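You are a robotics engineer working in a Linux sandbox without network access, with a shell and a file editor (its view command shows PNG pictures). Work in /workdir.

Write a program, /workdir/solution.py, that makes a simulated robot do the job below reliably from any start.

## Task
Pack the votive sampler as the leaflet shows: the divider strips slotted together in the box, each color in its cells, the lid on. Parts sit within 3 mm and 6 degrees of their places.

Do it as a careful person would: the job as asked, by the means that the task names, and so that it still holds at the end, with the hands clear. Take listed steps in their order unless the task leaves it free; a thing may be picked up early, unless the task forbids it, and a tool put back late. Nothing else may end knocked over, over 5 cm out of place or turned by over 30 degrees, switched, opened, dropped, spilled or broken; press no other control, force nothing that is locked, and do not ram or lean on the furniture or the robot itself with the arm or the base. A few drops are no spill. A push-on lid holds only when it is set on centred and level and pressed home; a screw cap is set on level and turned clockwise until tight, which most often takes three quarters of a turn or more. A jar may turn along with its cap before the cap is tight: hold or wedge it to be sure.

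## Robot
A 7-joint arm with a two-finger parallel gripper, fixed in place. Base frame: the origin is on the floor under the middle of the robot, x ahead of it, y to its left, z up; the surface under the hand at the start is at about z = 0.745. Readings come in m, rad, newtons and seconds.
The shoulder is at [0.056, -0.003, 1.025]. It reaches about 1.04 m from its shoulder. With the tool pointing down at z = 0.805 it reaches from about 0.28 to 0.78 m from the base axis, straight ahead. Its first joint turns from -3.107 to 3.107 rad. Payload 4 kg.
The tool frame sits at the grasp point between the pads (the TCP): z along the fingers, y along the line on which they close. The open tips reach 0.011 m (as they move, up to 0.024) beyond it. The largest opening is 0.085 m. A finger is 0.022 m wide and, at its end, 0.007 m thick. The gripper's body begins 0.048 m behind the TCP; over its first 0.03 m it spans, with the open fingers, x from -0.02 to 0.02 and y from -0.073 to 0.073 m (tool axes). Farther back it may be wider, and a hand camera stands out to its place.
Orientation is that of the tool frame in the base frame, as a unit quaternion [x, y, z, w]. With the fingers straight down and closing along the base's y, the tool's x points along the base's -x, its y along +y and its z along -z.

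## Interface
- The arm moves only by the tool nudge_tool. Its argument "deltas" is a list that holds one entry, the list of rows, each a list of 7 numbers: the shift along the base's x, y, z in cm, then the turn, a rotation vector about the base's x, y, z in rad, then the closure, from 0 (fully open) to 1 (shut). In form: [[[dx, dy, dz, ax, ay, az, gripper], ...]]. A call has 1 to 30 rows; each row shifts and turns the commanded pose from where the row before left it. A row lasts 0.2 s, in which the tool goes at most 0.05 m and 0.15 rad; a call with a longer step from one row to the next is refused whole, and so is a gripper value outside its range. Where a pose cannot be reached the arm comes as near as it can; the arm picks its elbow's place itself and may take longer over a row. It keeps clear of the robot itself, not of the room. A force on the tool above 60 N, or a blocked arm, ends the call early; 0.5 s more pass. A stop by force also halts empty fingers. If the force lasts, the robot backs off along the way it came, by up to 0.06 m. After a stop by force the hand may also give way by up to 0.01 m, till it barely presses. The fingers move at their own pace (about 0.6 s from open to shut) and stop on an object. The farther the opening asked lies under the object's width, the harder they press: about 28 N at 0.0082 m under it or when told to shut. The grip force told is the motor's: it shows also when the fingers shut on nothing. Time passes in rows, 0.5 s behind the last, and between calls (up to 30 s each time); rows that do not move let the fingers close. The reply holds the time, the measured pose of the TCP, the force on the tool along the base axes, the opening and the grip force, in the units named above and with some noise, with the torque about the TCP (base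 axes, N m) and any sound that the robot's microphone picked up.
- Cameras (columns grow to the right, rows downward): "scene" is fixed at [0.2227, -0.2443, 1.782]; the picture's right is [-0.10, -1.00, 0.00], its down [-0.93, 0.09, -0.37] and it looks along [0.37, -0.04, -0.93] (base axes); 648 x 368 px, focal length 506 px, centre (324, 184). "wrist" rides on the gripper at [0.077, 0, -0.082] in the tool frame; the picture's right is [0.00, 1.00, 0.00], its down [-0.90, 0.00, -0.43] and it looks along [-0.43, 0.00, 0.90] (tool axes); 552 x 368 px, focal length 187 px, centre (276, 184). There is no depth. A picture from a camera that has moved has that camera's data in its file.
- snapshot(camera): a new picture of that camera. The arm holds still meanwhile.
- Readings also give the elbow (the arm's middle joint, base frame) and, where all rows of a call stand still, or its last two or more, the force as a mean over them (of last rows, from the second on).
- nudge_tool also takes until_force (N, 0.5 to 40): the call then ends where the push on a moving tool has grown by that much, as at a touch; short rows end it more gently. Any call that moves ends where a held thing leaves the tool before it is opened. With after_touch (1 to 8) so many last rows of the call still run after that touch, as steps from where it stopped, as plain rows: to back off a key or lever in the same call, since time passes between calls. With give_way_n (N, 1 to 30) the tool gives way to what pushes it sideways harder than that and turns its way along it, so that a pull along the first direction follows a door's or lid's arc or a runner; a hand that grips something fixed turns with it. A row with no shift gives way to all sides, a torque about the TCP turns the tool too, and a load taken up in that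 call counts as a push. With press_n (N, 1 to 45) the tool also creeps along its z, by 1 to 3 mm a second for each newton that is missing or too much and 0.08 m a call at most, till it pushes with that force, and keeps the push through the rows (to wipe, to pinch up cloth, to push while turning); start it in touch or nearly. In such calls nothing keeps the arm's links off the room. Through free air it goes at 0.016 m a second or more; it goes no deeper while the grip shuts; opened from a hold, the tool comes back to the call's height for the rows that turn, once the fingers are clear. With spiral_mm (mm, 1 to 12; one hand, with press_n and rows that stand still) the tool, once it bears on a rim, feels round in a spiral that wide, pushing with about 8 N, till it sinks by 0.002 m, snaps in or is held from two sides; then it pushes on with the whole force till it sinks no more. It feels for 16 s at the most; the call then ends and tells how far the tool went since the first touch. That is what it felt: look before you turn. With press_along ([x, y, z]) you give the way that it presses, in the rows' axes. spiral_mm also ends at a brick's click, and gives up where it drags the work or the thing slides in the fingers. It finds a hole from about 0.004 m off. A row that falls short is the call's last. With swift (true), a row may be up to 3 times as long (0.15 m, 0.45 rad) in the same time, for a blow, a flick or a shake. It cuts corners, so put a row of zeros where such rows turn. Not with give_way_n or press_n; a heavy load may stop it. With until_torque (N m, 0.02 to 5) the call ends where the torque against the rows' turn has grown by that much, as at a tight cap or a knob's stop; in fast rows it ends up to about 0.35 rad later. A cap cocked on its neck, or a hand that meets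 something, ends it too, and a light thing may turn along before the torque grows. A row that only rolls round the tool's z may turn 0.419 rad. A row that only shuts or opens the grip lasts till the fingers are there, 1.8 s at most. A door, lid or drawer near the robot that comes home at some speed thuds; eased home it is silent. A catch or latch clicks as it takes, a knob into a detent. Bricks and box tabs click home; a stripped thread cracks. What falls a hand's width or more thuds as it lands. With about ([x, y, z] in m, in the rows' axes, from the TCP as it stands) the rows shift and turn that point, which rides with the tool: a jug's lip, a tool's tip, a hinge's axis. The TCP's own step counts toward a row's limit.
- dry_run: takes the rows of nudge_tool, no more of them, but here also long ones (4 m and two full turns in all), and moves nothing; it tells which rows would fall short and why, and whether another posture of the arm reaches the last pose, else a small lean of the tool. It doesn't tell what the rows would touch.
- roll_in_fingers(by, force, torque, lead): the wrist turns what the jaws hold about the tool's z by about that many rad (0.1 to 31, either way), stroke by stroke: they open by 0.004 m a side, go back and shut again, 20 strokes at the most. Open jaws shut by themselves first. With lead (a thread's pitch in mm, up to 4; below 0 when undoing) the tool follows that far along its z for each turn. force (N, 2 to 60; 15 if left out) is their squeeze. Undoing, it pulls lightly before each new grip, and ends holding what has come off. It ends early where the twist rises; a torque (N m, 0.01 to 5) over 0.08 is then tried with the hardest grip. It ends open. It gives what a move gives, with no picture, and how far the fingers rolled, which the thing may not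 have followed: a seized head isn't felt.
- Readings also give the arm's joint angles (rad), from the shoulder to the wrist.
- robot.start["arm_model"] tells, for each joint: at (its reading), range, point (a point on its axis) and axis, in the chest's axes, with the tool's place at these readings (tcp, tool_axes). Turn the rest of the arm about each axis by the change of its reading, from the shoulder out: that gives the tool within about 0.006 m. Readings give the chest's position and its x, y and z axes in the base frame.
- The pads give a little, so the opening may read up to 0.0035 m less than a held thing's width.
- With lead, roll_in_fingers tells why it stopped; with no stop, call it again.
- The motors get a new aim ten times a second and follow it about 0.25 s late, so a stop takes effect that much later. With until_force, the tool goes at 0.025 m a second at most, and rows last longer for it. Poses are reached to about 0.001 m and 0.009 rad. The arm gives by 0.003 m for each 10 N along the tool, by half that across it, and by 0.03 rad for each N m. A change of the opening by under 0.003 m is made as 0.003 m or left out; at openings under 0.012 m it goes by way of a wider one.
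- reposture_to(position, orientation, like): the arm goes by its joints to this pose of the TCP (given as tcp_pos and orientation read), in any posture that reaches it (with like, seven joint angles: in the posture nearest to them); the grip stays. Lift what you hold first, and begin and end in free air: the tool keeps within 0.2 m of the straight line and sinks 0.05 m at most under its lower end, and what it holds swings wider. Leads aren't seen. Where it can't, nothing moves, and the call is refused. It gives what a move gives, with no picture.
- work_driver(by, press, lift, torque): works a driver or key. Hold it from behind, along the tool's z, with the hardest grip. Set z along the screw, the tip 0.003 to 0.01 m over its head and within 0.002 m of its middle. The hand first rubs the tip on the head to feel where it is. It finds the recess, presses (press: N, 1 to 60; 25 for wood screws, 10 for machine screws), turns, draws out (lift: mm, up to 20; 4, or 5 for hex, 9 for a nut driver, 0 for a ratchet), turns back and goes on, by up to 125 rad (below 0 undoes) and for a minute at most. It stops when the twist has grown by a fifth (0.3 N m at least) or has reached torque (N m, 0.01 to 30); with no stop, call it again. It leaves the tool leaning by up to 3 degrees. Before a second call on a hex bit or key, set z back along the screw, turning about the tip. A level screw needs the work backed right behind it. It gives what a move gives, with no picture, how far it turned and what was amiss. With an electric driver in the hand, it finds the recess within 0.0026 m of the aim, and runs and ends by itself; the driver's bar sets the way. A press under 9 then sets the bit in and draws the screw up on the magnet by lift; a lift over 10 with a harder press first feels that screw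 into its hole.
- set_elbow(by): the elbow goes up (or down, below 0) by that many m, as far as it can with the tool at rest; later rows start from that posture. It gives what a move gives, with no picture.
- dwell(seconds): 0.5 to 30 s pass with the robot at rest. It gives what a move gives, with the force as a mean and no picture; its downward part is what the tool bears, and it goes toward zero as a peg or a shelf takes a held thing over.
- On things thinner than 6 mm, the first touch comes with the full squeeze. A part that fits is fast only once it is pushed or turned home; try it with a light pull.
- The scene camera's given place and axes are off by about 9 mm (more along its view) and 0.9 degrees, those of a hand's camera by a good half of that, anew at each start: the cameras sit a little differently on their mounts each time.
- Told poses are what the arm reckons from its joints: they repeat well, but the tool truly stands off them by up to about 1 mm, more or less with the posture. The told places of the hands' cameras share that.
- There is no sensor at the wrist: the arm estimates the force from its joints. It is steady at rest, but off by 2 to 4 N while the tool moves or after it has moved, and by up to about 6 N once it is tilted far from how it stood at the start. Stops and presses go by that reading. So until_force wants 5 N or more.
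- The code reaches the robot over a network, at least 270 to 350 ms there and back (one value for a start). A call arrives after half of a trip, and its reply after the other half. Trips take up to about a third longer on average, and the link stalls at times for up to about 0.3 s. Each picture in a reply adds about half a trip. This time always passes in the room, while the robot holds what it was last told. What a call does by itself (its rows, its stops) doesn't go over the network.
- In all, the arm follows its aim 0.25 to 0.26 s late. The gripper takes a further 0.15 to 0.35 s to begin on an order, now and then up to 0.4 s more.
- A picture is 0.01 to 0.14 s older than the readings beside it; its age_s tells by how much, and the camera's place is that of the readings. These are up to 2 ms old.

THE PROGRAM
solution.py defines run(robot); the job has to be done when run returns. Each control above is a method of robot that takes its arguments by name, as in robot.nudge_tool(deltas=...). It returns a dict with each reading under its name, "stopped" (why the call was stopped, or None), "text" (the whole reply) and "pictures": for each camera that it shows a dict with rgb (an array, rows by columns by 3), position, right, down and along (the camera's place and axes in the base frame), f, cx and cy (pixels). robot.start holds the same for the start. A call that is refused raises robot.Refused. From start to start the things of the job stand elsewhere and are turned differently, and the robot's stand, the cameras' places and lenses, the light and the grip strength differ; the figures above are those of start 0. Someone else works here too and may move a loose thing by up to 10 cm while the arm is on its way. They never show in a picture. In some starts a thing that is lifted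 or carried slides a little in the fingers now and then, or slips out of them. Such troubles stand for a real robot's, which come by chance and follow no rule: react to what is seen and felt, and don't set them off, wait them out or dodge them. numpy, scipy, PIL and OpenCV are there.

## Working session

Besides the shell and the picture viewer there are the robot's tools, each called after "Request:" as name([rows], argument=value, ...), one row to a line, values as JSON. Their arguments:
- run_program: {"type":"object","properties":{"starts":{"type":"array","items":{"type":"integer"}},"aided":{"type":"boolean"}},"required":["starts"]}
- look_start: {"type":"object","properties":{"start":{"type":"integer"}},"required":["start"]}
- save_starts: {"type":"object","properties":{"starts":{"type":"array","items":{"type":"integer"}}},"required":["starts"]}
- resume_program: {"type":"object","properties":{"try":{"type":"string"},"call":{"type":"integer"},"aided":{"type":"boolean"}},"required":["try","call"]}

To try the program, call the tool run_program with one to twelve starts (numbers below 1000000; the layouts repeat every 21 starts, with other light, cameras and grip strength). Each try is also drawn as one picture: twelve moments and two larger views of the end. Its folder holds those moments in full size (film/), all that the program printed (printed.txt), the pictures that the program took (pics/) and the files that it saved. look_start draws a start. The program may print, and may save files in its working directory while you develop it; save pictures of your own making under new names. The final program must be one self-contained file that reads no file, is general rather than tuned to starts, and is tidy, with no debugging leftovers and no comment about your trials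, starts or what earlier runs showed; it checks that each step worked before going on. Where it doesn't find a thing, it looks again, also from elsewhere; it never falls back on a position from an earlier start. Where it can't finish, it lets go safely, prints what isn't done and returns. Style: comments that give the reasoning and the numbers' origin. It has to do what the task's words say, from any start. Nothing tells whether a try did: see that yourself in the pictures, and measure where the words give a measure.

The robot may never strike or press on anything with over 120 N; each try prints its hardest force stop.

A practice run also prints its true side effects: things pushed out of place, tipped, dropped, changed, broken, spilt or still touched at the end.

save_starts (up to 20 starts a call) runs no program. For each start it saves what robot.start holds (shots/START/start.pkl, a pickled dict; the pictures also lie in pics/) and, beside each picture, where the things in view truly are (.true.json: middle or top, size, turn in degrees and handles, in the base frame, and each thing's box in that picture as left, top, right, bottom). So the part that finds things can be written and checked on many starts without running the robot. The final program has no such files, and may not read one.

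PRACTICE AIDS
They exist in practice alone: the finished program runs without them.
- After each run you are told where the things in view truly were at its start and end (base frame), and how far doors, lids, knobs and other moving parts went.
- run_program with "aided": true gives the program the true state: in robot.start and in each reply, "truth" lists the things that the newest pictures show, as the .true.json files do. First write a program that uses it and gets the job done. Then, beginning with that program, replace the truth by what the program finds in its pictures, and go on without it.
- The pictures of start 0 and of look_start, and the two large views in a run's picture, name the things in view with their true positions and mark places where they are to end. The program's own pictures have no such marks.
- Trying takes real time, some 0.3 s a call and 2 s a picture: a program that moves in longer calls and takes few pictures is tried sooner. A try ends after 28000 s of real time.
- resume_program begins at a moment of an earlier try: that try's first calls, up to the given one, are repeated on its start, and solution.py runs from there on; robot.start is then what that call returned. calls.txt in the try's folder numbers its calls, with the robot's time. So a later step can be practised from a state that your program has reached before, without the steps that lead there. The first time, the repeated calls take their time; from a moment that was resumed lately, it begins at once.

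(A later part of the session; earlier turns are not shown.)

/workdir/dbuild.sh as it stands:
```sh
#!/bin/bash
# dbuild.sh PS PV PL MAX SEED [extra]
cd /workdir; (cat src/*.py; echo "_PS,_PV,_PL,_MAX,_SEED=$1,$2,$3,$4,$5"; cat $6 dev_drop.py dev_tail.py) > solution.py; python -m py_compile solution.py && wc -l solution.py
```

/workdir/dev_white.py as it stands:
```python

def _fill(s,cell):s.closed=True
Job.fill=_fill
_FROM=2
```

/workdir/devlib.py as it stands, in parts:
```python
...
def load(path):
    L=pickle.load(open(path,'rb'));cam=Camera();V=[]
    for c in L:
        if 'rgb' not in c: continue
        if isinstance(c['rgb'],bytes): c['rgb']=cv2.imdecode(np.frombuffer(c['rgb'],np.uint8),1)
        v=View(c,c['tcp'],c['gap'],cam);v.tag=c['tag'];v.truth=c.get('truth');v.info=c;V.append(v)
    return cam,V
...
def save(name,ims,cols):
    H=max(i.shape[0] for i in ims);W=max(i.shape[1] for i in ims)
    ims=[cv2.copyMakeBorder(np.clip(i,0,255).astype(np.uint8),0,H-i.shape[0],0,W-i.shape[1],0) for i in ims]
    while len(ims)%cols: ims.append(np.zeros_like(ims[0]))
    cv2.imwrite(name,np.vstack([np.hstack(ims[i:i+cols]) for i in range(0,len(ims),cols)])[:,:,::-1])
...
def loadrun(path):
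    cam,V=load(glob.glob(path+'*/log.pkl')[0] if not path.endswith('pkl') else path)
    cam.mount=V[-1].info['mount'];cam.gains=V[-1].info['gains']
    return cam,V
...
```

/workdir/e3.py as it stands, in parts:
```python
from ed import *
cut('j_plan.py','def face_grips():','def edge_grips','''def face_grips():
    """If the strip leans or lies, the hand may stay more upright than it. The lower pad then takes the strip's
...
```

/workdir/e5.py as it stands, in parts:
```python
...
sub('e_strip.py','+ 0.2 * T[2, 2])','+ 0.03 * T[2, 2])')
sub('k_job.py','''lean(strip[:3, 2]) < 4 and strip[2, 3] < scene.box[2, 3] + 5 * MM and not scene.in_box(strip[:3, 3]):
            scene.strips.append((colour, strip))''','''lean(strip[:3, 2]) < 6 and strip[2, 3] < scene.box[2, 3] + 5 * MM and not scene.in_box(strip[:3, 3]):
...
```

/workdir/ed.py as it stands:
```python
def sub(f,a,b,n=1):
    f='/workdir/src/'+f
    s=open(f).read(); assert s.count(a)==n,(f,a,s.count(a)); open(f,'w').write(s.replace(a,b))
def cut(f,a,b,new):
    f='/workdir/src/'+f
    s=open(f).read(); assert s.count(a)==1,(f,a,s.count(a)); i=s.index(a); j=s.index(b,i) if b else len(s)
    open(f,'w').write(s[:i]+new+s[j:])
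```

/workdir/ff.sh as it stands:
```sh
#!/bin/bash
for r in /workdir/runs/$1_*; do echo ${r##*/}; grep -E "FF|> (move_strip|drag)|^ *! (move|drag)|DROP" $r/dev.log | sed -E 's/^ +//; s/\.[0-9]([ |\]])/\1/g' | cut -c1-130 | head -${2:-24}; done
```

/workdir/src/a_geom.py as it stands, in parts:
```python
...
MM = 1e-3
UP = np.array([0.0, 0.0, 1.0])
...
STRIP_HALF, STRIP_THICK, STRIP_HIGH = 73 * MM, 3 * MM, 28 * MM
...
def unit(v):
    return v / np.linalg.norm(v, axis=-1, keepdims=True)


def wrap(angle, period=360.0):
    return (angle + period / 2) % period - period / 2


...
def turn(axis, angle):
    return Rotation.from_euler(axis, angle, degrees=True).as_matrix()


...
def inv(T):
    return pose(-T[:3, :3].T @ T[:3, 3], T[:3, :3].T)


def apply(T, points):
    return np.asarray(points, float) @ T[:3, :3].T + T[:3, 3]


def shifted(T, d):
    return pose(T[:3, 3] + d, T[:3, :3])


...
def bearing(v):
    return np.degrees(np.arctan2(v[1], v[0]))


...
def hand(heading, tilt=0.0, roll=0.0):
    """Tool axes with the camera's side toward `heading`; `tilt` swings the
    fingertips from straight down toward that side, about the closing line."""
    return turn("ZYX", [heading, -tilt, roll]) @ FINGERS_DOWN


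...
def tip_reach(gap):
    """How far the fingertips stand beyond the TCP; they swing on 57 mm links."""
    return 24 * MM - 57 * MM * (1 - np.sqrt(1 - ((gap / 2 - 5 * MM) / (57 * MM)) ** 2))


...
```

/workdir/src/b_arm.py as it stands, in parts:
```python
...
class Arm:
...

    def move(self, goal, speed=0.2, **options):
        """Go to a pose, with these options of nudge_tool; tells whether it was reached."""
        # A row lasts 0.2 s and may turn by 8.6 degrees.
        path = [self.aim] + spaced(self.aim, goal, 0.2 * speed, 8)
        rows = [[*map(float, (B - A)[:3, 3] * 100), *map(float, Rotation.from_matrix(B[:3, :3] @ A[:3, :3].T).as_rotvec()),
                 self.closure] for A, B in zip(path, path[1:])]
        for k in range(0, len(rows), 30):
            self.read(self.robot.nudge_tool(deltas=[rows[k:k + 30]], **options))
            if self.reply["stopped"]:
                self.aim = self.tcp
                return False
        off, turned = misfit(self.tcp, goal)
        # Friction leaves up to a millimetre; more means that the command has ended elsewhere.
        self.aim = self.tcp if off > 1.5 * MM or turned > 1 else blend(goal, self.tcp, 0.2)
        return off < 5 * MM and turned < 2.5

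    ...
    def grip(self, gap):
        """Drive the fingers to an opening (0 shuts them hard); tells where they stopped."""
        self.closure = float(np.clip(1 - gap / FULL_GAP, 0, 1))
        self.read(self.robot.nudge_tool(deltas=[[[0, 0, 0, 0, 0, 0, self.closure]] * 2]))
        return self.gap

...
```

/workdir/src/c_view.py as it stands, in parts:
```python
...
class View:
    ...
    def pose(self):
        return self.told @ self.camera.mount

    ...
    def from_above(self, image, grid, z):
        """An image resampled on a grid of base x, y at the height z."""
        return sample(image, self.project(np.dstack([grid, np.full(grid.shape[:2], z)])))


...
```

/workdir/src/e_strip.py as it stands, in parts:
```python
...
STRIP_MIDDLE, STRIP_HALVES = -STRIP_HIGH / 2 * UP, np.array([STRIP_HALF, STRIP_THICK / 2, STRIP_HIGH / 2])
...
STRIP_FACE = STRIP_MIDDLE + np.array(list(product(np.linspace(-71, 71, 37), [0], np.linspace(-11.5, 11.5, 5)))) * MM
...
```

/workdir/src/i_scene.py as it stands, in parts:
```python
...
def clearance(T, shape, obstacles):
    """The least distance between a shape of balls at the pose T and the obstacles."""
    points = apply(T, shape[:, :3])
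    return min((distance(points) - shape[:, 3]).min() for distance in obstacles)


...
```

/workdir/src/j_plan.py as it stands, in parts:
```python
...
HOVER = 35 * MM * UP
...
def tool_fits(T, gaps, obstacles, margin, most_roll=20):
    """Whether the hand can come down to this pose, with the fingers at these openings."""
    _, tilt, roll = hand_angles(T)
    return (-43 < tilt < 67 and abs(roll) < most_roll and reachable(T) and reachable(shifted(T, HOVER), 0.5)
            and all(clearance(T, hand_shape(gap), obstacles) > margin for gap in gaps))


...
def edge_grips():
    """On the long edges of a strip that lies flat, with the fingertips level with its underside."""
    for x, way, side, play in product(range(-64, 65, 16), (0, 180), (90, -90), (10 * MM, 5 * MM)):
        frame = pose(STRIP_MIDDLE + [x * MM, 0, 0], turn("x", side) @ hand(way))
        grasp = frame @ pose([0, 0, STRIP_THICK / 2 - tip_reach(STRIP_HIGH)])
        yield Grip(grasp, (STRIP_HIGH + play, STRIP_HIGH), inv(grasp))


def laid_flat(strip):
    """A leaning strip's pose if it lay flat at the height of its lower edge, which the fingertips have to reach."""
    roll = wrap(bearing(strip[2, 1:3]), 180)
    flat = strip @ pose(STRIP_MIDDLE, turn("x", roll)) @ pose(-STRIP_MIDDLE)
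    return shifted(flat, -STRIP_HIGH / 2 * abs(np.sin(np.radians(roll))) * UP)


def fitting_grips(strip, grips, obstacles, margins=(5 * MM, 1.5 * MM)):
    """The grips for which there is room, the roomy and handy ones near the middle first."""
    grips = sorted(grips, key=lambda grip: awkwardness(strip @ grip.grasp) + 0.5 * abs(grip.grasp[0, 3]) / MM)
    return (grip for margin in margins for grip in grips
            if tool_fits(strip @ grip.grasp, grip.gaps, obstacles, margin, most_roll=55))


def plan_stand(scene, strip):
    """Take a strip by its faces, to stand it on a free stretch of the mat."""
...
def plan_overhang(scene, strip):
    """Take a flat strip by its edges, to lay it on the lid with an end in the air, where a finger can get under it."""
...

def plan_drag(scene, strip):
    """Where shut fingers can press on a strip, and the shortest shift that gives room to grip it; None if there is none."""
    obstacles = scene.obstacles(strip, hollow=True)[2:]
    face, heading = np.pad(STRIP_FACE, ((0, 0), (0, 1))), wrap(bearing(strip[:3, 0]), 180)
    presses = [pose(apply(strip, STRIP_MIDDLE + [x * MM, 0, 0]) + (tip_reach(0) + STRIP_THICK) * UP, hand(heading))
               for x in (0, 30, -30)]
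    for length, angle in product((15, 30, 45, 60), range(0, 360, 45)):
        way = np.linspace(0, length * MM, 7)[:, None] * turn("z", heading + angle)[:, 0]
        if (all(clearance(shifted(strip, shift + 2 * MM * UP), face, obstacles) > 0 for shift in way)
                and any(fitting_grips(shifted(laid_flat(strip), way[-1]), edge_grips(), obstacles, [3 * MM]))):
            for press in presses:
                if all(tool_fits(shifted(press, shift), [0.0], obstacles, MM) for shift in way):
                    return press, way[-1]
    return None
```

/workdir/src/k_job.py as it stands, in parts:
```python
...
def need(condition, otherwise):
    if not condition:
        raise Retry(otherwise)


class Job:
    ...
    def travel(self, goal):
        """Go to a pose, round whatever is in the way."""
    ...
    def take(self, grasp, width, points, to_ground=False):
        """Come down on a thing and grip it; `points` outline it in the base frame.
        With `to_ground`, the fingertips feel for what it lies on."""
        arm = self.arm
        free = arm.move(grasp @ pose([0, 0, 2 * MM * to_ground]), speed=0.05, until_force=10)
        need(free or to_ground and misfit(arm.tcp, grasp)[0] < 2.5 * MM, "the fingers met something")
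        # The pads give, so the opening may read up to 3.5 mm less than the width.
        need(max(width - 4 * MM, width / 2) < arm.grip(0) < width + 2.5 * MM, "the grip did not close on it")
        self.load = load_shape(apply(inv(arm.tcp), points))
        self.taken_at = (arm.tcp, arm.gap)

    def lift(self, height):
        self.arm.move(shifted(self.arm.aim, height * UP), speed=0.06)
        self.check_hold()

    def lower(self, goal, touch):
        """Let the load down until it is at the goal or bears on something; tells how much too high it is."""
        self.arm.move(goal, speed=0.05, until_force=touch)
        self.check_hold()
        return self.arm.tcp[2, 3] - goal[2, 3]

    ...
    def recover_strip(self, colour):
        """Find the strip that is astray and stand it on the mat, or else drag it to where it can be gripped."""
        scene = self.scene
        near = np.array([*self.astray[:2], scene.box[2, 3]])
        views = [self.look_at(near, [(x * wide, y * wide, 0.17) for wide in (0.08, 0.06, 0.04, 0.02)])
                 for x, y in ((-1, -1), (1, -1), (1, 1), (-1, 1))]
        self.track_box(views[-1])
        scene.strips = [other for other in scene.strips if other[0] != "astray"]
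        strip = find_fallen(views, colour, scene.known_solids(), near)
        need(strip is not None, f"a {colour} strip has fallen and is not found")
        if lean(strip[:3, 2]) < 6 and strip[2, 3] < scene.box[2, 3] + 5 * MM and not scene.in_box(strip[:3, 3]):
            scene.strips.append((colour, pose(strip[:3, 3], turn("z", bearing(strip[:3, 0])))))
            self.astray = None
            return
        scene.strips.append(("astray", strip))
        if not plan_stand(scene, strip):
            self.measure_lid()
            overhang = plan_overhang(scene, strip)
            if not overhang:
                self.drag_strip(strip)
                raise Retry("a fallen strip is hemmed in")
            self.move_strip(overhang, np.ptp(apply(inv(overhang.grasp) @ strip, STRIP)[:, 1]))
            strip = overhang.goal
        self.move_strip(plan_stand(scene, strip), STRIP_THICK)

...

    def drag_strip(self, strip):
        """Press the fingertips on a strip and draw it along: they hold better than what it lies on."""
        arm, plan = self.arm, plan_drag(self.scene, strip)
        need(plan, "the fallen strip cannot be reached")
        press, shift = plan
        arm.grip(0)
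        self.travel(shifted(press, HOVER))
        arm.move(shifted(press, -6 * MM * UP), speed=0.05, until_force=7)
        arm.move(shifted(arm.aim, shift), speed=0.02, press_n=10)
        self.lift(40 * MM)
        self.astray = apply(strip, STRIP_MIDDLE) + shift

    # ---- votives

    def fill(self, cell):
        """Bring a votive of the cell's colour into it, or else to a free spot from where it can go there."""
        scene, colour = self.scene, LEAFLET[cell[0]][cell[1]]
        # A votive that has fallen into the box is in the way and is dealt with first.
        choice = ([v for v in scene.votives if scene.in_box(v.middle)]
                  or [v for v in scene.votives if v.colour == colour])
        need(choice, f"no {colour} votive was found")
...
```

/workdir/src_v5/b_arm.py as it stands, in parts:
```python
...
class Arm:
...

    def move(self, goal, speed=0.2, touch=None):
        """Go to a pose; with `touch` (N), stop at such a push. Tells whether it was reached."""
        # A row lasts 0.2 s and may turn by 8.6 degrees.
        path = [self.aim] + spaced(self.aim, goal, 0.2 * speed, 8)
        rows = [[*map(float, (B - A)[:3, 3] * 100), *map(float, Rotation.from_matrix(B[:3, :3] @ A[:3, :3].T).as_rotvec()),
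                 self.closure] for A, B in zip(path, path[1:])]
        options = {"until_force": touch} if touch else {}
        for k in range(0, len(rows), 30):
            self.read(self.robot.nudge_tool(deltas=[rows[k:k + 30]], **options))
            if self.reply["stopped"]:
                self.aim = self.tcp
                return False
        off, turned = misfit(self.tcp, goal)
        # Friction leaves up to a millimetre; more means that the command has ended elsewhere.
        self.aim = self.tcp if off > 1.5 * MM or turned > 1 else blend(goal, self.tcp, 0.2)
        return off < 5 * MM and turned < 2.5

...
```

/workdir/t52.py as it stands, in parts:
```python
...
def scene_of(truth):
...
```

Request:
run_program(starts=[1002,1013], aided=true)

```text
start 1002: the program ran to its end; ended at 517 s after 275 calls; force stops 0; side effects: none; picture: runs/029_start1002/film.png
truly, at the start (base frame, m): brown divider strip middle [0.665, -0.228, 0.768], turned 0.0 degrees; white divider strip middle [0.665, -0.261, 0.768], turned 0.0 degrees; brown divider strip middle [0.665, -0.294, 0.768], turned 0.0 degrees; white divider strip middle [0.665, -0.327, 0.768], turned 0.0 degrees; pink votive middle [0.656, 0.238, 0.779], turned -137.0 degrees; pink votive middle [0.637, 0.082, 0.779], turned 4.0 degrees; pink votive middle [0.572, 0.273, 0.779], turned -98.0 degrees; green votive middle [0.559, 0.089, 0.779], turned 48.0 degrees; green votive middle [0.78, -0.14, 0.779], turned 115.0 degrees; green votive middle [0.773, 0.181, 0.779], turned -91.0 degrees; purple votive middle [0.368, 0.143, 0.77], turned -33.0 degrees; purple votive middle [0.665, 0.025, 0.779], turned -90.0 degrees; purple votive middle [0.74, 0.1, 0.779],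 turned -90.0 degrees; window lid middle [0.624, -0.527, 0.794], turned -111.0 degrees; sampler box middle [0.63, -0.11, 0.771], turned -90.0 degrees; sampler packing board middle [0.675, -0.11, 0.754], turned -90.0 degrees
truly, at the end (base frame, m): brown divider strip middle [0.655, -0.11, 0.772], turned 90.0 degrees; white divider strip middle [0.63, -0.085, 0.772], turned 0.0 degrees; brown divider strip middle [0.605, -0.11, 0.772], turned 90.0 degrees; white divider strip middle [0.63, -0.136, 0.772], turned 0.0 degrees; pink votive middle [0.656, 0.238, 0.779], turned -137.0 degrees; pink votive middle [0.637, 0.082, 0.779], turned 4.0 degrees; pink votive middle [0.572, 0.273, 0.779], turned -98.0 degrees; green votive middle [0.559, 0.089, 0.779], turned 49.0 degrees; green votive middle [0.78, -0.14, 0.779], turned 115.0 degrees; green votive middle [0.773, 0.181, 0.779], turned -91.0 degrees; purple votive middle [0.368, 0.143, 0.77], turned -33.0 degrees; purple votive middle [0.665, 0.025, 0.779], turned -90.0 degrees; purple votive middle [0.74, 0.1, 0.779], turned -90.0 degrees; window lid middle [0.624, -0.527, 0.794], turned -111.0 degrees; sampler box middle [0.63, -0.11, 0.771], turned -90.0 degrees; sampler packing board middle [0.675, -0.11, 0.754], turned -90.0 degrees
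drop 0.003 at 109
place_strip 112 it slipped out of the fingers
drop 0.003 at 145
place_strip 147 it slipped out of the fingers
recover_strip 189 the grip did not close on it
drop 0.003 at 257
place_strip 259 it slipped out of the fingers
The sampler is packed.

start 1013: the program ran to its end; ended at 824 s after 430 calls; force stops 0; side effects: none; picture: runs/029_start1013/film.png
truly, at the start (base frame, m): brown divider strip middle [0.615, -0.228, 0.768], turned 0.0 degrees; white divider strip middle [0.615, -0.261, 0.768], turned 0.0 degrees; brown divider strip middle [0.615, -0.294, 0.768], turned 0.0 degrees; white divider strip middle [0.615, -0.327, 0.768], turned 0.0 degrees; pink votive middle [0.607, 0.261, 0.779], turned 83.0 degrees; pink votive middle [0.67, 0.017, 0.779], turned -86.0 degrees; pink votive middle [0.521, 0.188, 0.779], turned -112.0 degrees; green votive middle [0.462, 0.111, 0.773], turned -28.0 degrees; green votive middle [0.604, 0.037, 0.779], turned -8.0 degrees; green votive middle [0.762, 0.235, 0.779], turned -121.0 degrees; purple votive middle [0.548, 0.113, 0.779], turned -98.0 degrees; purple votive middle [0.705, -0.045, 0.779], turned -176.0 degrees; purple votive middle [0.712, 0.098, 0.779], turned 71.0 degrees; window lid middle [0.546, -0.487, 0.794], turned -115.0 degrees; sampler box middle [0.58, -0.11, 0.771], turned -90.0 degrees; sampler packing board middle [0.625, -0.11, 0.754], turned -90.0 degrees
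truly, at the end (base frame, m): brown divider strip middle [0.606, -0.111, 0.772], turned 90.0 degrees; white divider strip middle [0.581, -0.086, 0.772], turned -1.0 degrees; brown divider strip middle [0.556, -0.11, 0.772], turned 90.0 degrees; white divider strip middle [0.608, -0.211, 0.761], turned -2.0 degrees; pink votive middle [0.607, 0.261, 0.779], turned 83.0 degrees; pink votive middle [0.67, 0.017, 0.779], turned -86.0 degrees; pink votive middle [0.521, 0.188, 0.779], turned -112.0 degrees; green votive middle [0.462, 0.111, 0.773], turned -28.0 degrees; green votive middle [0.604, 0.037, 0.779], turned -8.0 degrees; green votive middle [0.762, 0.235, 0.779], turned -121.0 degrees; purple votive middle [0.548, 0.113, 0.779], turned -98.0 degrees; purple votive middle [0.705, -0.045, 0.779], turned -176.0 degrees; purple votive middle [0.712, 0.098, 0.779], turned 71.0 degrees; window lid middle [0.546, -0.487, 0.793], turned -115.0 degrees; sampler box middle [0.581, -0.111, 0.771], turned -90.0 degrees; sampler packing board middle [0.625, -0.11, 0.754], turned -90.0 degrees
drop 0.003 at 94
place_strip 96 it slipped out of the fingers
drop 0.003 at 124
place_strip 126 it slipped out of the fingers
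recover_strip 174 a fallen strip is hemmed in
recover_strip 240 a fallen strip is hemmed in
recover_strip 299 a fallen strip is hemmed in
recover_strip 367 a fallen strip is hemmed in
recover_strip 427 a fallen strip is hemmed in
Not done, as a fallen strip is hemmed in: 1 strips, 9 votives and the lid are not in their places.
```

```bash
cd /workdir && ./ff.sh 029 30; n=$(grep -n "> drag_strip" runs/029_start1013/dev.log | head -1 | cut -d: -f1); sed -n "$n,$((n+16))p" runs/029_start1013/dev.log | sed -E 's/^ +//; s/ J \[.*\]//' | cut -c1-170; echo; n=$(grep -n "> move_strip" runs/029_start1002/dev.log | head -1 | cut -d: -f1); sed -n "$n,$((n+14))p" runs/029_start1002/dev.log | sed -E 's/^ +//; s/ J \[.*\]//' | cut -c1-170
```

```text
029_start1002
DROP
DROP
FF v31 white at [36, -173, -25] yaw -0 lean 60 | off [0, 0, 0] yaw 0 tilt 60
> move_strip  graspH[665.9 -282.7 776.9|-0.2 0.1 0.0] gap 38 toH[582.9 -447.1 837.8|-130.5 0.0 0.0] 0.02582
! move_strip Retry('the grip did not close on it')
FF v47 white at [37, -174, -19] yaw -0 lean 1 | off [-1, 0, 0] yaw 0 tilt 1
DROP
029_start1013
DROP
DROP
FF v27 white at [27, -106, -25] yaw -0 lean 60 | off [1, 0, 0] yaw 0 tilt 60
> drag_strip  T[609.1 -229.4 769.2|-0.2 -0.0 60.4]
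FF v43 white at [27, -106, -25] yaw -0 lean 62 | off [1, 0, 0] yaw 0 tilt 60
> drag_strip  T[609.0 -229.4 768.7|-0.0 0.0 62.0]
FF v59 white at [28, -101, -26] yaw -2 lean 71 | off [1, 0, 0] yaw -2 tilt 70
> drag_strip  T[608.7 -224.9 766.0|-2.1 -0.6 70.6]
FF v75 white at [28, -101, -26] yaw -2 lean 71 | off [1, 0, 0] yaw -2 tilt 70
> drag_strip  T[608.5 -224.7 765.8|-2.0 -0.7 70.8]
FF v91 white at [27, -100, -26] yaw -2 lean 71 | off [1, 0, 0] yaw -2 tilt 71
> drag_strip  T[608.6 -224.3 765.9|-2.0 -0.5 70.6]
> drag_strip  T[609.1 -229.4 769.2|-0.2 -0.0 60.4]
#170 nudge 2  t=330.1 H[548.4 -449.8 915.1|-138.5 5.2 -0.1] F [-1.7 -0.9  0.3] M [ 0.09 -0.29 -0.08] gap 0.0 31.4 
move H[609.1 -217.2 824.0|-0.2 0.0 0.0]
#171 nudge 18  t=334.6 H[609.3 -217.6 823.7|-0.1 0.0 -0.2] F [-1.8 -2.   0.9] M [ 0.2  -0.23 -0.2 ] gap 0.0 31.6 
move H[609.1 -217.2 783.0|-0.2 0.0 0.0]
#172 nudge 5 7 t=337.4 H[609.0 -217.9 790.0|-0.1 -0.1 -0.2] F [-1.6 -0.3  2.4] M [ 0.    0.02 -0.13] gap 0.0 31.1 STOP stopped in row 5: the force on the tool changed by 
move H[598.4 -228.5 790.0|-0.1 -0.1 -0.2]
#173 nudge 4  t=339.0 H[602.4 -225.4 789.9|-0.0 0.5 0.0] F [1.  4.  9.7] M [-0.05 -0.36 -0.11] gap 0.0 29.0 
move H[602.4 -225.4 829.9|-0.0 0.5 0.0]
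#174 nudge 4  t=340.7 H[598.3 -228.3 823.9|0.0 0.2 -0.3] F [-0.7 -1.   0.7] M [ 0.2  -0.13 -0.1 ] gap 0.0 31.6 
! recover_strip Retry('a fallen strip is hemmed in')
> let_go 
#175 nudge 2  t=342.4 H[598.3 -228.1 823.8|0.0 -0.2 0.1] F [-0.4 -1.1  0.7] M [ 0.19 -0.14 -0.08] gap 10.0 0.0 
move H[598.3 -228.3 863.9|0.0 0.2 -0.3]
#176 nudge 4  t=344.0 H[598.4 -228.3 864.0|0.0 -0.1 0.1] F [-2.2 -0.9  0.2] M [ 0.09 -0.26 -0.04] gap 10.0 0.1 
> survey  thorough=True
move H[598.3 -228.3 907.1|0.0 0.2 -0.3]

> move_strip  graspH[665.9 -282.7 776.9|-0.2 0.1 0.0] gap 38 toH[582.9 -447.1 837.8|-130.5 0.0 0.0] 0.02582
#185 nudge 2  t=358.5 H[541.2 -525.3 897.3|-16.3 25.1 -0.0] F [ 0.1  2.1 -0.6] M [-0.08 -0.02  0.02] gap 37.8 0.0 
move H[665.8 -282.7 811.9|-0.2 0.1 0.0]
#186 nudge 7  t=360.8 H[665.3 -283.5 811.6|-0.3 -0.1 -0.5] F [ 0.1  1.6 -0.5] M [-0.24 -0.16 -0.18] gap 37.8 0.1 
move H[665.8 -282.7 811.9|-0.2 0.1 0.0]
#187 nudge 1  t=361.8 H[665.9 -282.3 811.7|-0.5 0.1 -0.2] F [ 0.2  1.8 -0.2] M [-0.19 -0.19 -0.19] gap 37.4 0.0 
> take  H[665.9 -282.7 776.9|-0.2 0.1 0.0] 0.02582 [[ 0.595 -0.2709 0.755 ] [ 0.5949 -0.2767 0.755 ] [ 0.5949 -0.2824 0.755 ] [ 0.5949 -0.288 to_ground=True
move H[665.9 -282.7 774.9|-0.2 0.1 0.0]
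#188 nudge 4 10 t=364.1 H[666.0 -281.7 776.7|-0.3 0.1 0.0] F [0.6 0.8 4.2] M [-0.17  0.08 -0.06] gap 37.8 0.3 
#189 nudge 2  t=366.1 H[668.0 -284.2 785.5|-0.3 0.5 -0.3] F [-0.6  1.7 12.7] M [-0.33  0.09  0.08] gap 3.1 27.8 
! take Retry('the grip did not close on it')
! move_strip Retry('the grip did not close on it')
! recover_strip Retry('the grip did not close on it')
> let_go 
#190 nudge 2  t=368.0 H[668.0 -284.5 785.3|-0.3 0.3 -0.3] F [-0.1  1.8  0.2] M [-0.28 -0.13 -0.01] gap 12.9 0.0 
```

```bash
cd /workdir && python - <<'E'
from ed import *
sub('j_plan.py','(90, -90), (10 * MM, 5 * MM)):','(90, -90), (10 * MM, 5 * MM, 16 * MM)):')
cut('j_plan.py','def plan_drag',None,'''def plan_push(scene, strip):
    """Where shut fingers can come down behind a strip's end, and the least shift along it that gives room to grip it."""
    flat, obstacles = laid_flat(strip), scene.obstacles(strip, hollow=True)[2:]
    face, heading = np.pad(STRIP_FACE, ((0, 0), (0, 1))), wrap(bearing(strip[:3, 0]), 180)
    for length, end in product((25, 40, 55, 70), (1, -1)):
        way = -end * np.linspace(0, length * MM, 8)[:, None] * unit(strip[:3, 0] * [1, 1, 0])
        if (all(clearance(shifted(strip, shift + 2 * MM * UP), face, obstacles) > 0 for shift in way)
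                and any(fitting_grips(shifted(flat, way[-1]), edge_grips(), obstacles, [2 * MM]))):
            # The fingertips go down to the ground, or else just over what the strip lies on.
            for depth, aside in product((3 * MM, MM / 2), (0, 6 * MM, -6 * MM)):
                tips = apply(flat, STRIP_MIDDLE + [end * (STRIP_HALF + 13 * MM), 0, aside])
                start = pose(tips + (tip_reach(0) - depth) * UP, hand(heading))
                if all(tool_fits(shifted(start, shift), [0.0], obstacles, 0) for shift in way):
                    return start, way[-1]
    return None
''')
cut('k_job.py','    def drag_strip','    # ---- votives','''    def push_strip(self, strip):
        """Push a strip out of a narrow place, by its end."""
        arm, plan = self.arm, plan_push(self.scene, strip)
        need(plan, "the fallen strip cannot be reached")
        start, shift = plan
        arm.grip(0)
        self.travel(shifted(start, HOVER))
        self.lower(start, touch=6)
        arm.move(shifted(arm.aim, shift + 2 * MM * unit(shift)), speed=0.03, until_force=12)
        self.lift(40 * MM)
        self.astray = apply(strip, STRIP_MIDDLE) + shift

''')
sub('k_job.py','self.drag_strip(strip)','self.push_strip(strip)')
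sub('k_job.py','or else drag it to','or else push it to')
sub('b_arm.py','''    def move(self, goal, speed=0.2, **options):
        """Go to a pose, with these options of nudge_tool; tells whether it was reached."""''','''    def move(self, goal, speed=0.2, touch=None):
        """Go to a pose; with `touch` (N), stop at such a push. Tells whether it was reached."""''')
sub('b_arm.py','''        for k in range(0, len(rows), 30):''','''        options = {"until_force": touch} if touch else {}
        for k in range(0, len(rows), 30):''')
sub('k_job.py','until_force=','touch=',3)
E
sed -i 's/drag/push/g' ff.sh; cat t52.py | head -30; grep -n "class\|^def " mc.py
```

```text
from devlib import *
import json
# feasibility of the lid detour over recorded surveys
class FakeSite(Site):
    def __init__(s,box):
        s.board_z,s.table_z=box[2,3]+BOARD,box[2,3]+TABLE
        s.half=np.array([.14,.42]);s.frame=box@pose([.045,0,BOARD]);back=.14
        leaflet=s.frame@pose([back+13*MM,0,TABLE-BOARD],turn('y',30))
        s.fixed=[cuboid(s.frame@pose([0,0,-.5+TABLE-BOARD]),[2,2,.5]),cuboid(s.frame@pose([0,0,-.1]),[*s.half,.1]),cuboid(leaflet@pose([.1,0,0]),[.1,.22,.32]),cuboid(s.frame@pose([back+.61,0,0]),[.5,2,2]),*(cuboid(s.frame@pose([0,side*(s.half[1]+.64),0]),[2,.5,2]) for side in (1,-1))]
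def scene_of(truth):
    b=[t for t in truth if 'sampler box' in t['name']][0]
    box=pose([*b['centre'][:2],.788],turn('z',wrap(b['yaw'],90)))
    sc=Scene.__new__(Scene);sc.site=FakeSite(box);sc.box=box;sc.packed={};sc.seated=0;sc.votives=[];sc.strips=[];sc.lid=None
    for t in truth:
        c=np.array(t['centre'])
        if 'strip' in t['name']: sc.strips.append((t['name'].split()[0],pose(c+[0,0,.014],turn('z',t['yaw']))))
        elif 'votive' in t['name'] and 'sampler' not in t['name'] and 'leaflet' not in t['name']: sc.votives.append(Votive('pink',pose([*c[:2],.754+HALF_HIGH])))
        elif 'lid' in t['name']: sc.lid=pose([*c[:2],.814],turn('z',t['yaw']))
    sc.rack=[("brown",T@pose([x,0,4*MM-STRIP_HIGH]),np.array([10,7,4])*MM) for _,T in sc.strips for x in(-.06,.06)]
    return sc
if __name__=='__main__':
  seen=set()
  for f in sorted(glob.glob('shots/*/pics/*scene*.true.json')):
    d=json.load(open(f));d=d if isinstance(d,list) else d.get('things',d)
    if not any('sampler box' in t['name'] for t in d):continue
    sc=scene_of(d)
    if sc.lid is None or tuple(sc.lid[:2,3]) in seen:continue
    seen.add(tuple(sc.lid[:2,3]));sc.strips=sc.strips[1:]
    for side in (90,):
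        strip=sc.box@pose([0,0,FLOOR+1.5*MM],turn('ZX',[70,side]))@pose(-STRIP_MIDDLE)
8:def fk(q):
21:def mksite(box):
24:def latoff(P):return (P[3]-SHOULDER)@unit(np.cross(UP,P[5]-SHOULDER))
25:class Fake:
26:    class Refused(Exception):pass
57:def layout(s,rng,nly):
76:class Stop(Exception):pass
77:class FV:
79:def trial(s,seed,nly,verbose=False):
86:    class J(Job):
```

```bash
cd /workdir && cat > t58.py <<'E'
from t52 import *
def layouts():
  seen=set()
  for f in sorted(glob.glob('shots/*/pics/*scene*.true.json')):
    d=json.load(open(f));d=d if isinstance(d,list) else d.get('things',d)
    if not any('sampler box' in t['name'] for t in d):continue
    sc=scene_of(d)
    if sc.lid is None or len(sc.strips)<4 or tuple(sc.lid[:2,3]) in seen:continue
    seen.add(tuple(sc.lid[:2,3]));yield d
L=list(layouts());print(len(L))
for d in L[int(sys.argv[1])::7]:
  print('box',scene_of(d).box[:2,3])
  for name,x,y,z,roll in (('chan',37,-91,-30,-80),('chan',10,-91,-30,-80),('lean1',27,-106,-25,60),('on1',35,-131,-24.5,90),('on1',20,-131,-24.5,90),('on1',35,-126,-24.5,90),('on2',35,-167,-24.5,90),('lean2',35,-135,-24,55)):
    sc=scene_of(d);sc.strips.sort(key=lambda s:-s[1][1,3])
    sc.strips=[s for s in sc.strips if apply(inv(sc.box),s[1][:3,3])[1]<(y-15)*MM][:3]
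    strip=sc.box@pose(np.array([x,y,z])*MM,turn('x',roll))@pose(-STRIP_MIDDLE);sc.strips.append(('astray',strip))
    t0=time.time();r='stand' if plan_stand(sc,strip) else 'overhang' if plan_overhang(sc,strip) else None
    if not r:
        p=plan_push(sc,strip);r='NONE' if p is None else 'push %s from %s'%(np.round(p[1]*1e3),np.round(apply(inv(sc.box),p[0][:3,3]-tip_reach(0)*UP)*1e3,1))
    print(' ',name,x,y,r,'%.1fs'%(time.time()-t0),flush=True)
E
python t58.py 0 > /tmp/o1.txt & python t58.py 3 > /tmp/o2.txt; wait; cat /tmp/o1.txt /tmp/o2.txt
```

```text
21
box [ 0.58 -0.26]
  chan 37 -91 NONE 2.1s
  chan 10 -91 push [-40.  -0.  -0.] from [ 96.  -91.  -35.4] 1.8s
  lean1 27 -106 NONE 2.2s
  on1 35 -131 NONE 1.9s
  on1 20 -131 NONE 1.9s
  on1 35 -126 NONE 2.0s
  on2 35 -167 NONE 1.9s
  lean2 35 -135 NONE 2.0s
box [ 0.63 -0.06]
  chan 37 -91 NONE 2.1s
  chan 10 -91 push [-40.  -0.  -0.] from [ 96.  -91.  -35.4] 2.5s
  lean1 27 -106 push [-55.  -0.  -0.] from [ 113. -100.  -35.] 3.1s
  on1 35 -131 NONE 3.0s
  on1 20 -131 push [-25.  -0.  -0.] from [ 106. -131.  -25.] 2.5s
  on1 35 -126 NONE 3.0s
  on2 35 -167 NONE 3.0s
  lean2 35 -135 NONE 3.3s
box [ 0.58 -0.11]
  chan 37 -91 push [25.  0.  0.] from [-49.  -91.  -35.4] 2.5s
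  chan 10 -91 push [-40.  -0.  -0.] from [ 96.  -91.  -35.4] 2.6s
  lean1 27 -106 push [40.  0.  0.] from [ -59. -100.  -35.] 2.9s
  on1 35 -131 push [-25.  -0.  -0.] from [ 121.  -137.   -27.5] 2.4s
  on1 20 -131 push [-25.  -0.  -0.] from [ 106.  -137.   -27.5] 2.4s
  on1 35 -126 push [-25.  -0.  -0.] from [ 121. -126.  -25.] 2.3s
  on2 35 -167 push [-25.  -0.  -0.] from [ 121.  -167.   -27.5] 2.3s
  lean2 35 -135 push [-25.  -0.  -0.] from [ 121. -135.  -35.] 2.6s
21
box [ 0.58 -0.11]
  chan 37 -91 push [25.  0.  0.] from [-49.  -91.  -35.4] 1.9s
  chan 10 -91 push [-40.  -0.  -0.] from [ 96.  -91.  -35.4] 2.0s
  lean1 27 -106 push [40.  0.  0.] from [ -59. -100.  -35.] 2.2s
  on1 35 -131 push [-25.  -0.  -0.] from [ 121.  -137.   -27.5] 1.8s
  on1 20 -131 push [-25.  -0.  -0.] from [ 106.  -137.   -27.5] 1.8s
  on1 35 -126 push [-25.  -0.  -0.] from [ 121. -126.  -25.] 1.8s
  on2 35 -167 push [-25.  -0.  -0.] from [ 121.  -167.   -27.5] 1.8s
  lean2 35 -135 push [-25.  -0.  -0.] from [ 121. -135.  -35.] 1.9s
box [ 0.58 -0.11]
  chan 37 -91 push [25.  0.  0.] from [-49.  -91.  -35.4] 1.7s
  chan 10 -91 push [-40.  -0.  -0.] from [ 96.  -91.  -35.4] 1.9s
  lean1 27 -106 push [40.  0.  0.] from [ -59. -100.  -35.] 2.9s
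  on1 35 -131 push [-25.  -0.  -0.] from [ 121.  -137.   -27.5] 2.3s
  on1 20 -131 push [-25.  -0.  -0.] from [ 106.  -137.   -27.5] 2.4s
  on1 35 -126 push [-25.  -0.  -0.] from [ 121. -126.  -25.] 2.4s
  on2 35 -167 push [-25.  -0.  -0.] from [ 121.  -167.   -27.5] 2.2s
  lean2 35 -135 push [-25.  -0.  -0.] from [ 121. -135.  -35.] 2.5s
box [ 0.58 -0.11]
  chan 37 -91 push [-70.  -0.  -0.] from [123.  -97.  -32.9] 3.1s
  chan 10 -91 push [-40.  -0.  -0.] from [ 96.  -97.  -35.4] 2.6s
  lean1 27 -106 push [-55.  -0.  -0.] from [ 113. -100.  -35.] 2.9s
  on1 35 -131 push [-25.  -0.  -0.] from [ 121.  -137.   -27.5] 2.3s
  on1 20 -131 push [-25.  -0.  -0.] from [ 106.  -137.   -27.5] 2.2s
  on1 35 -126 push [-25.  -0.  -0.] from [ 121. -126.  -25.] 2.3s
  on2 35 -167 push [-25.  -0.  -0.] from [ 121.  -167.   -27.5] 2.3s
  lean2 35 -135 push [-25.  -0.  -0.] from [ 121. -135.  -35.] 2.4s
```

```bash
cd /workdir && python - <<'E'
from ed import *
sub('j_plan.py','''            for depth, aside in product((3 * MM, MM / 2), (0, 6 * MM, -6 * MM)):
                tips = apply(flat, STRIP_MIDDLE + [end * (STRIP_HALF + 13 * MM), 0, aside])
                start = pose(tips + (tip_reach(0) - depth) * UP, hand(heading))
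''','''            for tilt, depth, aside in product((0, 12, 25), (3 * MM, MM / 2), (0, 6 * MM, -6 * MM)):
                tips, R = apply(flat, STRIP_MIDDLE + [end * (STRIP_HALF + 13 * MM), 0, aside]), hand(heading, tilt)
                start = pose(tips + (11 * MM * R[2, 0] - depth) * UP - tip_reach(0) * R[:, 2], R)
''')
E
python t58.py 0 > /tmp/o1.txt & python t58.py 5 > /tmp/o2.txt; wait; head -18 /tmp/o1.txt; grep -c NONE /tmp/o2.txt; grep "box\|NONE" /tmp/o2.txt
```

```text
21
box [ 0.58 -0.26]
  chan 37 -91 push [-70.  -0.  -0.] from [118.1 -97.  -33.7] 2.7s
  chan 10 -91 push [-40.  -0.  -0.] from [ 96.  -91.  -35.4] 2.4s
  lean1 27 -106 push [-55.  -0.  -0.] from [ 108.1 -100.   -33.2] 2.6s
  on1 35 -131 push [-25.  -0.  -0.] from [ 116.1 -131.   -23.2] 2.1s
  on1 20 -131 push [-25.  -0.  -0.] from [ 101.1 -131.   -23.2] 2.5s
  on1 35 -126 push [-25.  -0.  -0.] from [ 116.1 -132.   -25.7] 2.1s
  on2 35 -167 push [-25.  -0.  -0.] from [ 116.1 -161.   -23.2] 2.2s
  lean2 35 -135 push [-25.  -0.  -0.] from [ 116.1 -135.   -33.3] 2.2s
box [ 0.63 -0.06]
  chan 37 -91 push [-70.  -0.  -0.] from [118.1 -97.  -33.7] 2.9s
  chan 10 -91 push [-40.  -0.  -0.] from [ 96.  -91.  -35.4] 2.6s
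  lean1 27 -106 push [-55.  -0.  -0.] from [ 113. -100.  -35.] 2.8s
  on1 35 -131 push [-25.  -0.  -0.] from [ 116.1 -131.   -23.2] 2.4s
  on1 20 -131 push [-25.  -0.  -0.] from [ 106. -131.  -25.] 2.3s
  on1 35 -126 push [-25.  -0.  -0.] from [ 116.1 -132.   -25.7] 2.4s
  on2 35 -167 push [-25.  -0.  -0.] from [ 116.1 -167.   -25.7] 2.3s
7
box [ 0.63 -0.16]
  chan 37 -91 NONE 3.7s
  lean1 27 -106 NONE 3.7s
  on1 35 -131 NONE 3.3s
  on1 20 -131 NONE 3.3s
  on1 35 -126 NONE 3.7s
  on2 35 -167 NONE 3.5s
  lean2 35 -135 NONE 3.4s
box [ 0.58 -0.21]
box [ 0.63 -0.16]
```

```bash
cd /workdir && ./dbuild.sh 1 0 0 2 2 dev_white.py
```

```text
1979 solution.py
```

Request:
run_program(starts=[121,1013], aided=true)

```text
start 121: the program ran to its end; ended at 778 s after 403 calls; force stops 0; side effects: none; picture: runs/030_start121/film.png
truly, at the start (base frame, m): brown divider strip middle [0.665, -0.278, 0.768], turned 0.0 degrees; white divider strip middle [0.665, -0.311, 0.768], turned 0.0 degrees; brown divider strip middle [0.665, -0.344, 0.768], turned 0.0 degrees; white divider strip middle [0.665, -0.377, 0.768], turned 0.0 degrees; pink votive middle [0.552, -0.298, 0.779], turned -83.0 degrees; pink votive middle [0.754, -0.015, 0.779], turned 61.0 degrees; pink votive middle [0.638, 0.217, 0.779], turned 109.0 degrees; green votive middle [0.429, -0.104, 0.77], turned -163.0 degrees; green votive middle [0.746, -0.1, 0.779], turned 177.0 degrees; green votive middle [0.863, 0.179, 0.765], turned -99.0 degrees; purple votive middle [0.561, 0.037, 0.779], turned 124.0 degrees; purple votive middle [0.665, -0.025, 0.779], turned -90.0 degrees; purple votive middle [0.682, 0.048, 0.779], turned -72.0 degrees; window lid middle [0.675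, -0.572, 0.794], turned 109.0 degrees; sampler box middle [0.63, -0.16, 0.771], turned -90.0 degrees; sampler packing board middle [0.675, -0.16, 0.754], turned -90.0 degrees
truly, at the end (base frame, m): brown divider strip middle [0.653, -0.161, 0.772], turned 90.0 degrees; white divider strip middle [0.628, -0.186, 0.772], turned 0.0 degrees; brown divider strip middle [0.603, -0.161, 0.772], turned 90.0 degrees; white divider strip middle [0.628, -0.136, 0.772], turned 0.0 degrees; pink votive middle [0.552, -0.298, 0.779], turned -83.0 degrees; pink votive middle [0.754, -0.015, 0.779], turned 61.0 degrees; pink votive middle [0.638, 0.217, 0.779], turned 109.0 degrees; green votive middle [0.429, -0.104, 0.77], turned -163.0 degrees; green votive middle [0.746, -0.1, 0.779], turned 177.0 degrees; green votive middle [0.863, 0.179, 0.765], turned -99.0 degrees; purple votive middle [0.561, 0.037, 0.779], turned 124.0 degrees; purple votive middle [0.665, -0.025, 0.779], turned -90.0 degrees; purple votive middle [0.682, 0.048, 0.779], turned -72.0 degrees; window lid middle [0.675, -0.572, 0.794], turned 109.0 degrees; sampler box middle [0.628, -0.161, 0.771], turned -90.0 degrees; sampler packing board middle [0.675, -0.16, 0.754], turned -90.0 degrees
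drop 0.003 at 89
place_strip 91 it slipped out of the fingers
drop 0.003 at 134
place_strip 136 it slipped out of the fingers
drop 0.003 at 238
place_strip 240 it slipped out of the fingers
drop 0.003 at 288
place_strip 290 it slipped out of the fingers
The sampler is packed.

start 1013: the program ran to its end; ended at 841 s after 433 calls; force stops 0; side effects: none; picture: runs/030_start1013/film.png
truly, at the start (base frame, m): brown divider strip middle [0.615, -0.228, 0.768], turned 0.0 degrees; white divider strip middle [0.615, -0.261, 0.768], turned 0.0 degrees; brown divider strip middle [0.615, -0.294, 0.768], turned 0.0 degrees; white divider strip middle [0.615, -0.327, 0.768], turned 0.0 degrees; pink votive middle [0.607, 0.261, 0.779], turned 83.0 degrees; pink votive middle [0.67, 0.017, 0.779], turned -86.0 degrees; pink votive middle [0.521, 0.188, 0.779], turned -112.0 degrees; green votive middle [0.462, 0.111, 0.773], turned -28.0 degrees; green votive middle [0.604, 0.037, 0.779], turned -8.0 degrees; green votive middle [0.762, 0.235, 0.779], turned -121.0 degrees; purple votive middle [0.548, 0.113, 0.779], turned -98.0 degrees; purple votive middle [0.705, -0.045, 0.779], turned -176.0 degrees; purple votive middle [0.712, 0.098, 0.779], turned 71.0 degrees; window lid middle [0.546, -0.487, 0.794], turned -115.0 degrees; sampler box middle [0.58, -0.11, 0.771], turned -90.0 degrees; sampler packing board middle [0.625, -0.11, 0.754], turned -90.0 degrees
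truly, at the end (base frame, m): brown divider strip middle [0.606, -0.111, 0.772], turned 90.0 degrees; white divider strip middle [0.581, -0.086, 0.772], turned 0.0 degrees; brown divider strip middle [0.556, -0.111, 0.772], turned 90.0 degrees; white divider strip middle [0.621, -0.211, 0.761], turned 0.0 degrees; pink votive middle [0.607, 0.261, 0.779], turned 83.0 degrees; pink votive middle [0.67, 0.017, 0.779], turned -85.0 degrees; pink votive middle [0.521, 0.188, 0.779], turned -112.0 degrees; green votive middle [0.462, 0.111, 0.773], turned -28.0 degrees; green votive middle [0.604, 0.037, 0.779], turned -8.0 degrees; green votive middle [0.762, 0.235, 0.779], turned -121.0 degrees; purple votive middle [0.548, 0.113, 0.779], turned -98.0 degrees; purple votive middle [0.705, -0.045, 0.779], turned -176.0 degrees; purple votive middle [0.712, 0.098, 0.779], turned 71.0 degrees; window lid middle [0.546, -0.487, 0.793], turned -115.0 degrees; sampler box middle [0.581, -0.111, 0.771], turned -90.0 degrees; sampler packing board middle [0.625, -0.11, 0.754], turned -90.0 degrees
drop 0.003 at 96
place_strip 98 it slipped out of the fingers
drop 0.003 at 130
place_strip 132 it slipped out of the fingers
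recover_strip 180 a fallen strip is hemmed in
recover_strip 240 a fallen strip is hemmed in
recover_strip 303 a fallen strip is hemmed in
recover_strip 363 a fallen strip is hemmed in
recover_strip 430 a fallen strip is hemmed in
Not done, as a fallen strip is hemmed in: 1 strips, 9 votives and the lid are not in their places.
```

```bash
cd /workdir && ./ff.sh 030 30; for n in $(grep -n "> push_strip" runs/030_start1013/dev.log | head -3 | cut -d: -f1); do sed -n "$n,$((n+14))p" runs/030_start1013/dev.log | sed -E 's/^ +//; s/ J \[.*\]//; s/ M \[.*\] gap/ gap/' | grep -v "^move" | cut -c1-140; echo; done
```

```text
030_start1013
DROP
DROP
FF v27 white at [28, -104, -25] yaw -3 lean 69 | off [0, 1, 0] yaw -3 tilt 68
> push_strip  T[608.6 -227.5 767.1|-3.0 -1.2 69.0]
FF v43 white at [39, -100, -27] yaw 0 lean 69 | off [1, 0, 0] yaw 0 tilt 68
> push_strip  T[621.0 -224.3 765.5|0.1 -0.0 69.3]
FF v59 white at [39, -100, -26] yaw 0 lean 69 | off [1, 0, 0] yaw 0 tilt 68
> push_strip  T[621.0 -224.3 765.7|0.2 -0.0 69.2]
FF v75 white at [39, -100, -27] yaw 0 lean 70 | off [1, 0, -1] yaw 0 tilt 68
> push_strip  T[621.1 -224.2 765.2|0.1 -0.1 69.7]
FF v91 white at [39, -100, -26] yaw 0 lean 69 | off [1, 0, 0] yaw 0 tilt 68
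> push_strip  T[621.3 -224.1 765.6|0.1 -0.1 69.2]
030_start121
DROP
FF v21 white at [36, -150, -19] yaw -0 lean 0 | off [0, 0, 1] yaw 0 tilt 0
DROP
FF v30 white at [15, 24, 5] yaw 0 lean 9 | off [0, 0, 0] yaw 0 tilt 9
> move_strip  graspH[644.4 -135.8 818.2|-0.1 -6.4 -0.3] gap 15 toH[632.5 109.8 792.5|0.0 -15.0 0.0] 0.003
FF v34 white at [-1, 270, -19] yaw 0 lean 0 | off [0, 1, 1] yaw 0 tilt 0
DROP
FF v46 white at [6, 247, -19] yaw 0 lean 0 | off [0, 0, 1] yaw 0 tilt 0
DROP
FF v55 white at [31, 174, -32] yaw -3 lean 88 | off [0, 0, 2] yaw -3 tilt 90
> move_strip  graspH[613.0 16.2 777.9|-2.6 -0.0 0.0] gap 38 toH[627.9 -493.1 841.0|-134.6 0.0 10.0] 0.02808
> move_strip  graspH[559.7 -571.8 838.1|-134.6 0.0 50.0] gap 66 toH[599.1 83.7 789.9|-90.0 0.0 0.0] 0.003
FF v61 white at [-31, 302, -19] yaw -90 lean 0 | off [0, 0, 1] yaw -90 tilt 0
> push_strip  T[608.6 -227.5 767.1|-3.0 -1.2 69.0]
#174 nudge 2  t=336.6 H[548.6 -450.6 913.7|-138.6 5.3 0.3] F [-1.2 -2.5  2.4] gap 0.0 27.9 
#175 nudge 18  t=341.4 H[523.5 -209.3 820.7|-3.0 0.0 -0.2] F [-1.7 -1.3  0.4] gap 0.0 27.7 
#176 set_e   t=343.7 H[523.7 -209.0 820.3|-3.1 -0.1 -0.1] F [-2.5 -1.4 -0.5] gap 0.0 27.7 
#177 nudge 1  t=344.8 H[523.3 -210.4 811.0|-3.1 -0.1 -0.1] F [-2.1 -1.5  0.9] gap 0.0 27.7 
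> lower  H[523.6 -209.9 776.0|-3.0 0.0 0.0] touch=6
#178 nudge 4 6 t=347.0 H[523.5 -210.0 778.0|-3.1 -0.1 -0.1] F [-0.2 -0.2  3. ] gap 0.0 29.0 
< lower = 0.001998
#179 nudge 8 12 t=348.9 H[535.6 -212.2 777.9|-3.1 -0.1 -0.1] F [-1.7  0.4  2.3] gap 0.0 29.0 STOP stopped in row 5: the force on the tool ch
#180 nudge 4  t=350.6 H[536.8 -211.1 816.6|-3.1 -0.1 -0.1] F [-1.1 -1.5 -0.8] gap 0.0 28.1 

> push_strip  T[621.0 -224.3 765.5|0.1 -0.0 69.3]
#235 nudge 2  t=458.2 H[547.1 -446.4 917.4|-138.4 4.9 -0.1] F [-1.8 -2.8 -0.9] gap 0.0 32.0 
#236 nudge 18  t=462.8 H[534.6 -210.9 810.8|0.2 -0.1 0.0] F [-1.8 -1.9 -0.3] gap 0.0 31.5 
#237 nudge 1  t=463.8 H[535.0 -211.2 811.1|0.0 -0.1 0.0] F [-1.9 -2.2 -0.5] gap 0.0 31.7 
> lower  H[535.0 -211.3 776.4|0.1 0.0 0.0] touch=6
#238 nudge 4 6 t=466.1 H[534.2 -210.6 778.0|0.1 -0.2 0.1] F [-1.8 -0.8  3.8] gap 0.0 29.0 
< lower = 0.001622
#239 nudge 5 12 t=467.6 H[535.7 -211.0 778.0|-0.3 -0.5 0.1] F [-3.3 -1.4  3. ] gap 0.0 30.9 STOP stopped in row 3: the force on the tool cha
#240 nudge 4  t=469.2 H[536.3 -211.2 817.0|0.2 -0.0 -0.3] F [ 0.2 -1.2 -0.9] gap 0.0 31.6 
! recover_strip Retry('a fallen strip is hemmed in')

> push_strip  T[621.0 -224.3 765.7|0.2 -0.0 69.2]
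#298 nudge 2  t=580.5 H[548.3 -446.3 917.4|-138.5 5.1 0.2] F [-0.5 -0.1  0.8] gap 0.0 31.3 
#299 nudge 18  t=585.0 H[534.5 -211.5 811.0|0.2 -0.0 -0.3] F [ 0.3 -3.7 -1.4] gap 0.0 30.8 
#300 nudge 1  t=586.1 H[534.7 -211.4 811.2|0.0 0.0 -0.2] F [ 0.  -2.9 -1.8] gap 0.0 31.0 
> lower  H[535.0 -211.5 776.5|0.2 0.0 0.0] touch=6
#301 nudge 4 6 t=588.7 H[534.9 -211.4 778.0|0.0 0.0 -0.2] F [-2.5 -0.4  2.3] gap 0.0 30.8 STOP stopped in row 4: the force on the tool chang
< lower = 0.001489
#302 nudge 5 12 t=590.3 H[535.8 -211.6 778.0|0.0 -0.5 0.0] F [-2.1 -0.8  1.1] gap 0.0 30.7 STOP stopped in row 3: the force on the tool chan
#303 nudge 4  t=591.9 H[536.2 -211.3 818.1|0.0 -0.5 0.1] F [-1.  -0.8  0.6] gap 0.0 30.7 
! recover_strip Retry('a fallen strip is hemmed in')
```

```bash
cd /workdir && cat > t59.py <<'E'
from devlib import *
cam,V=loadrun('runs/030_start1013/log.pkl')
ims=[]
for i in (43,44,45,46):
    v=V[i];step=.2e-3
    g=np.stack(np.meshgrid(np.arange(.52,.59,step),np.arange(-.31,-.18,step),indexing='ij'),-1)
    im=np.uint8(np.clip(v.from_above(v.rgb,g,.762)*1.2,0,255)).copy()
    for y in (-.228,-.261,-.294):
        cv2.rectangle(im,(int((y-.007+.31)/step),int((.545-.52)/step)),(int((y+.007+.31)/step),int((.565-.52)/step)),(255,255,0),1)
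    ims.append(im)
save('pics/a.png',ims,2)
E
python t59.py
```

```text
(no output)
```

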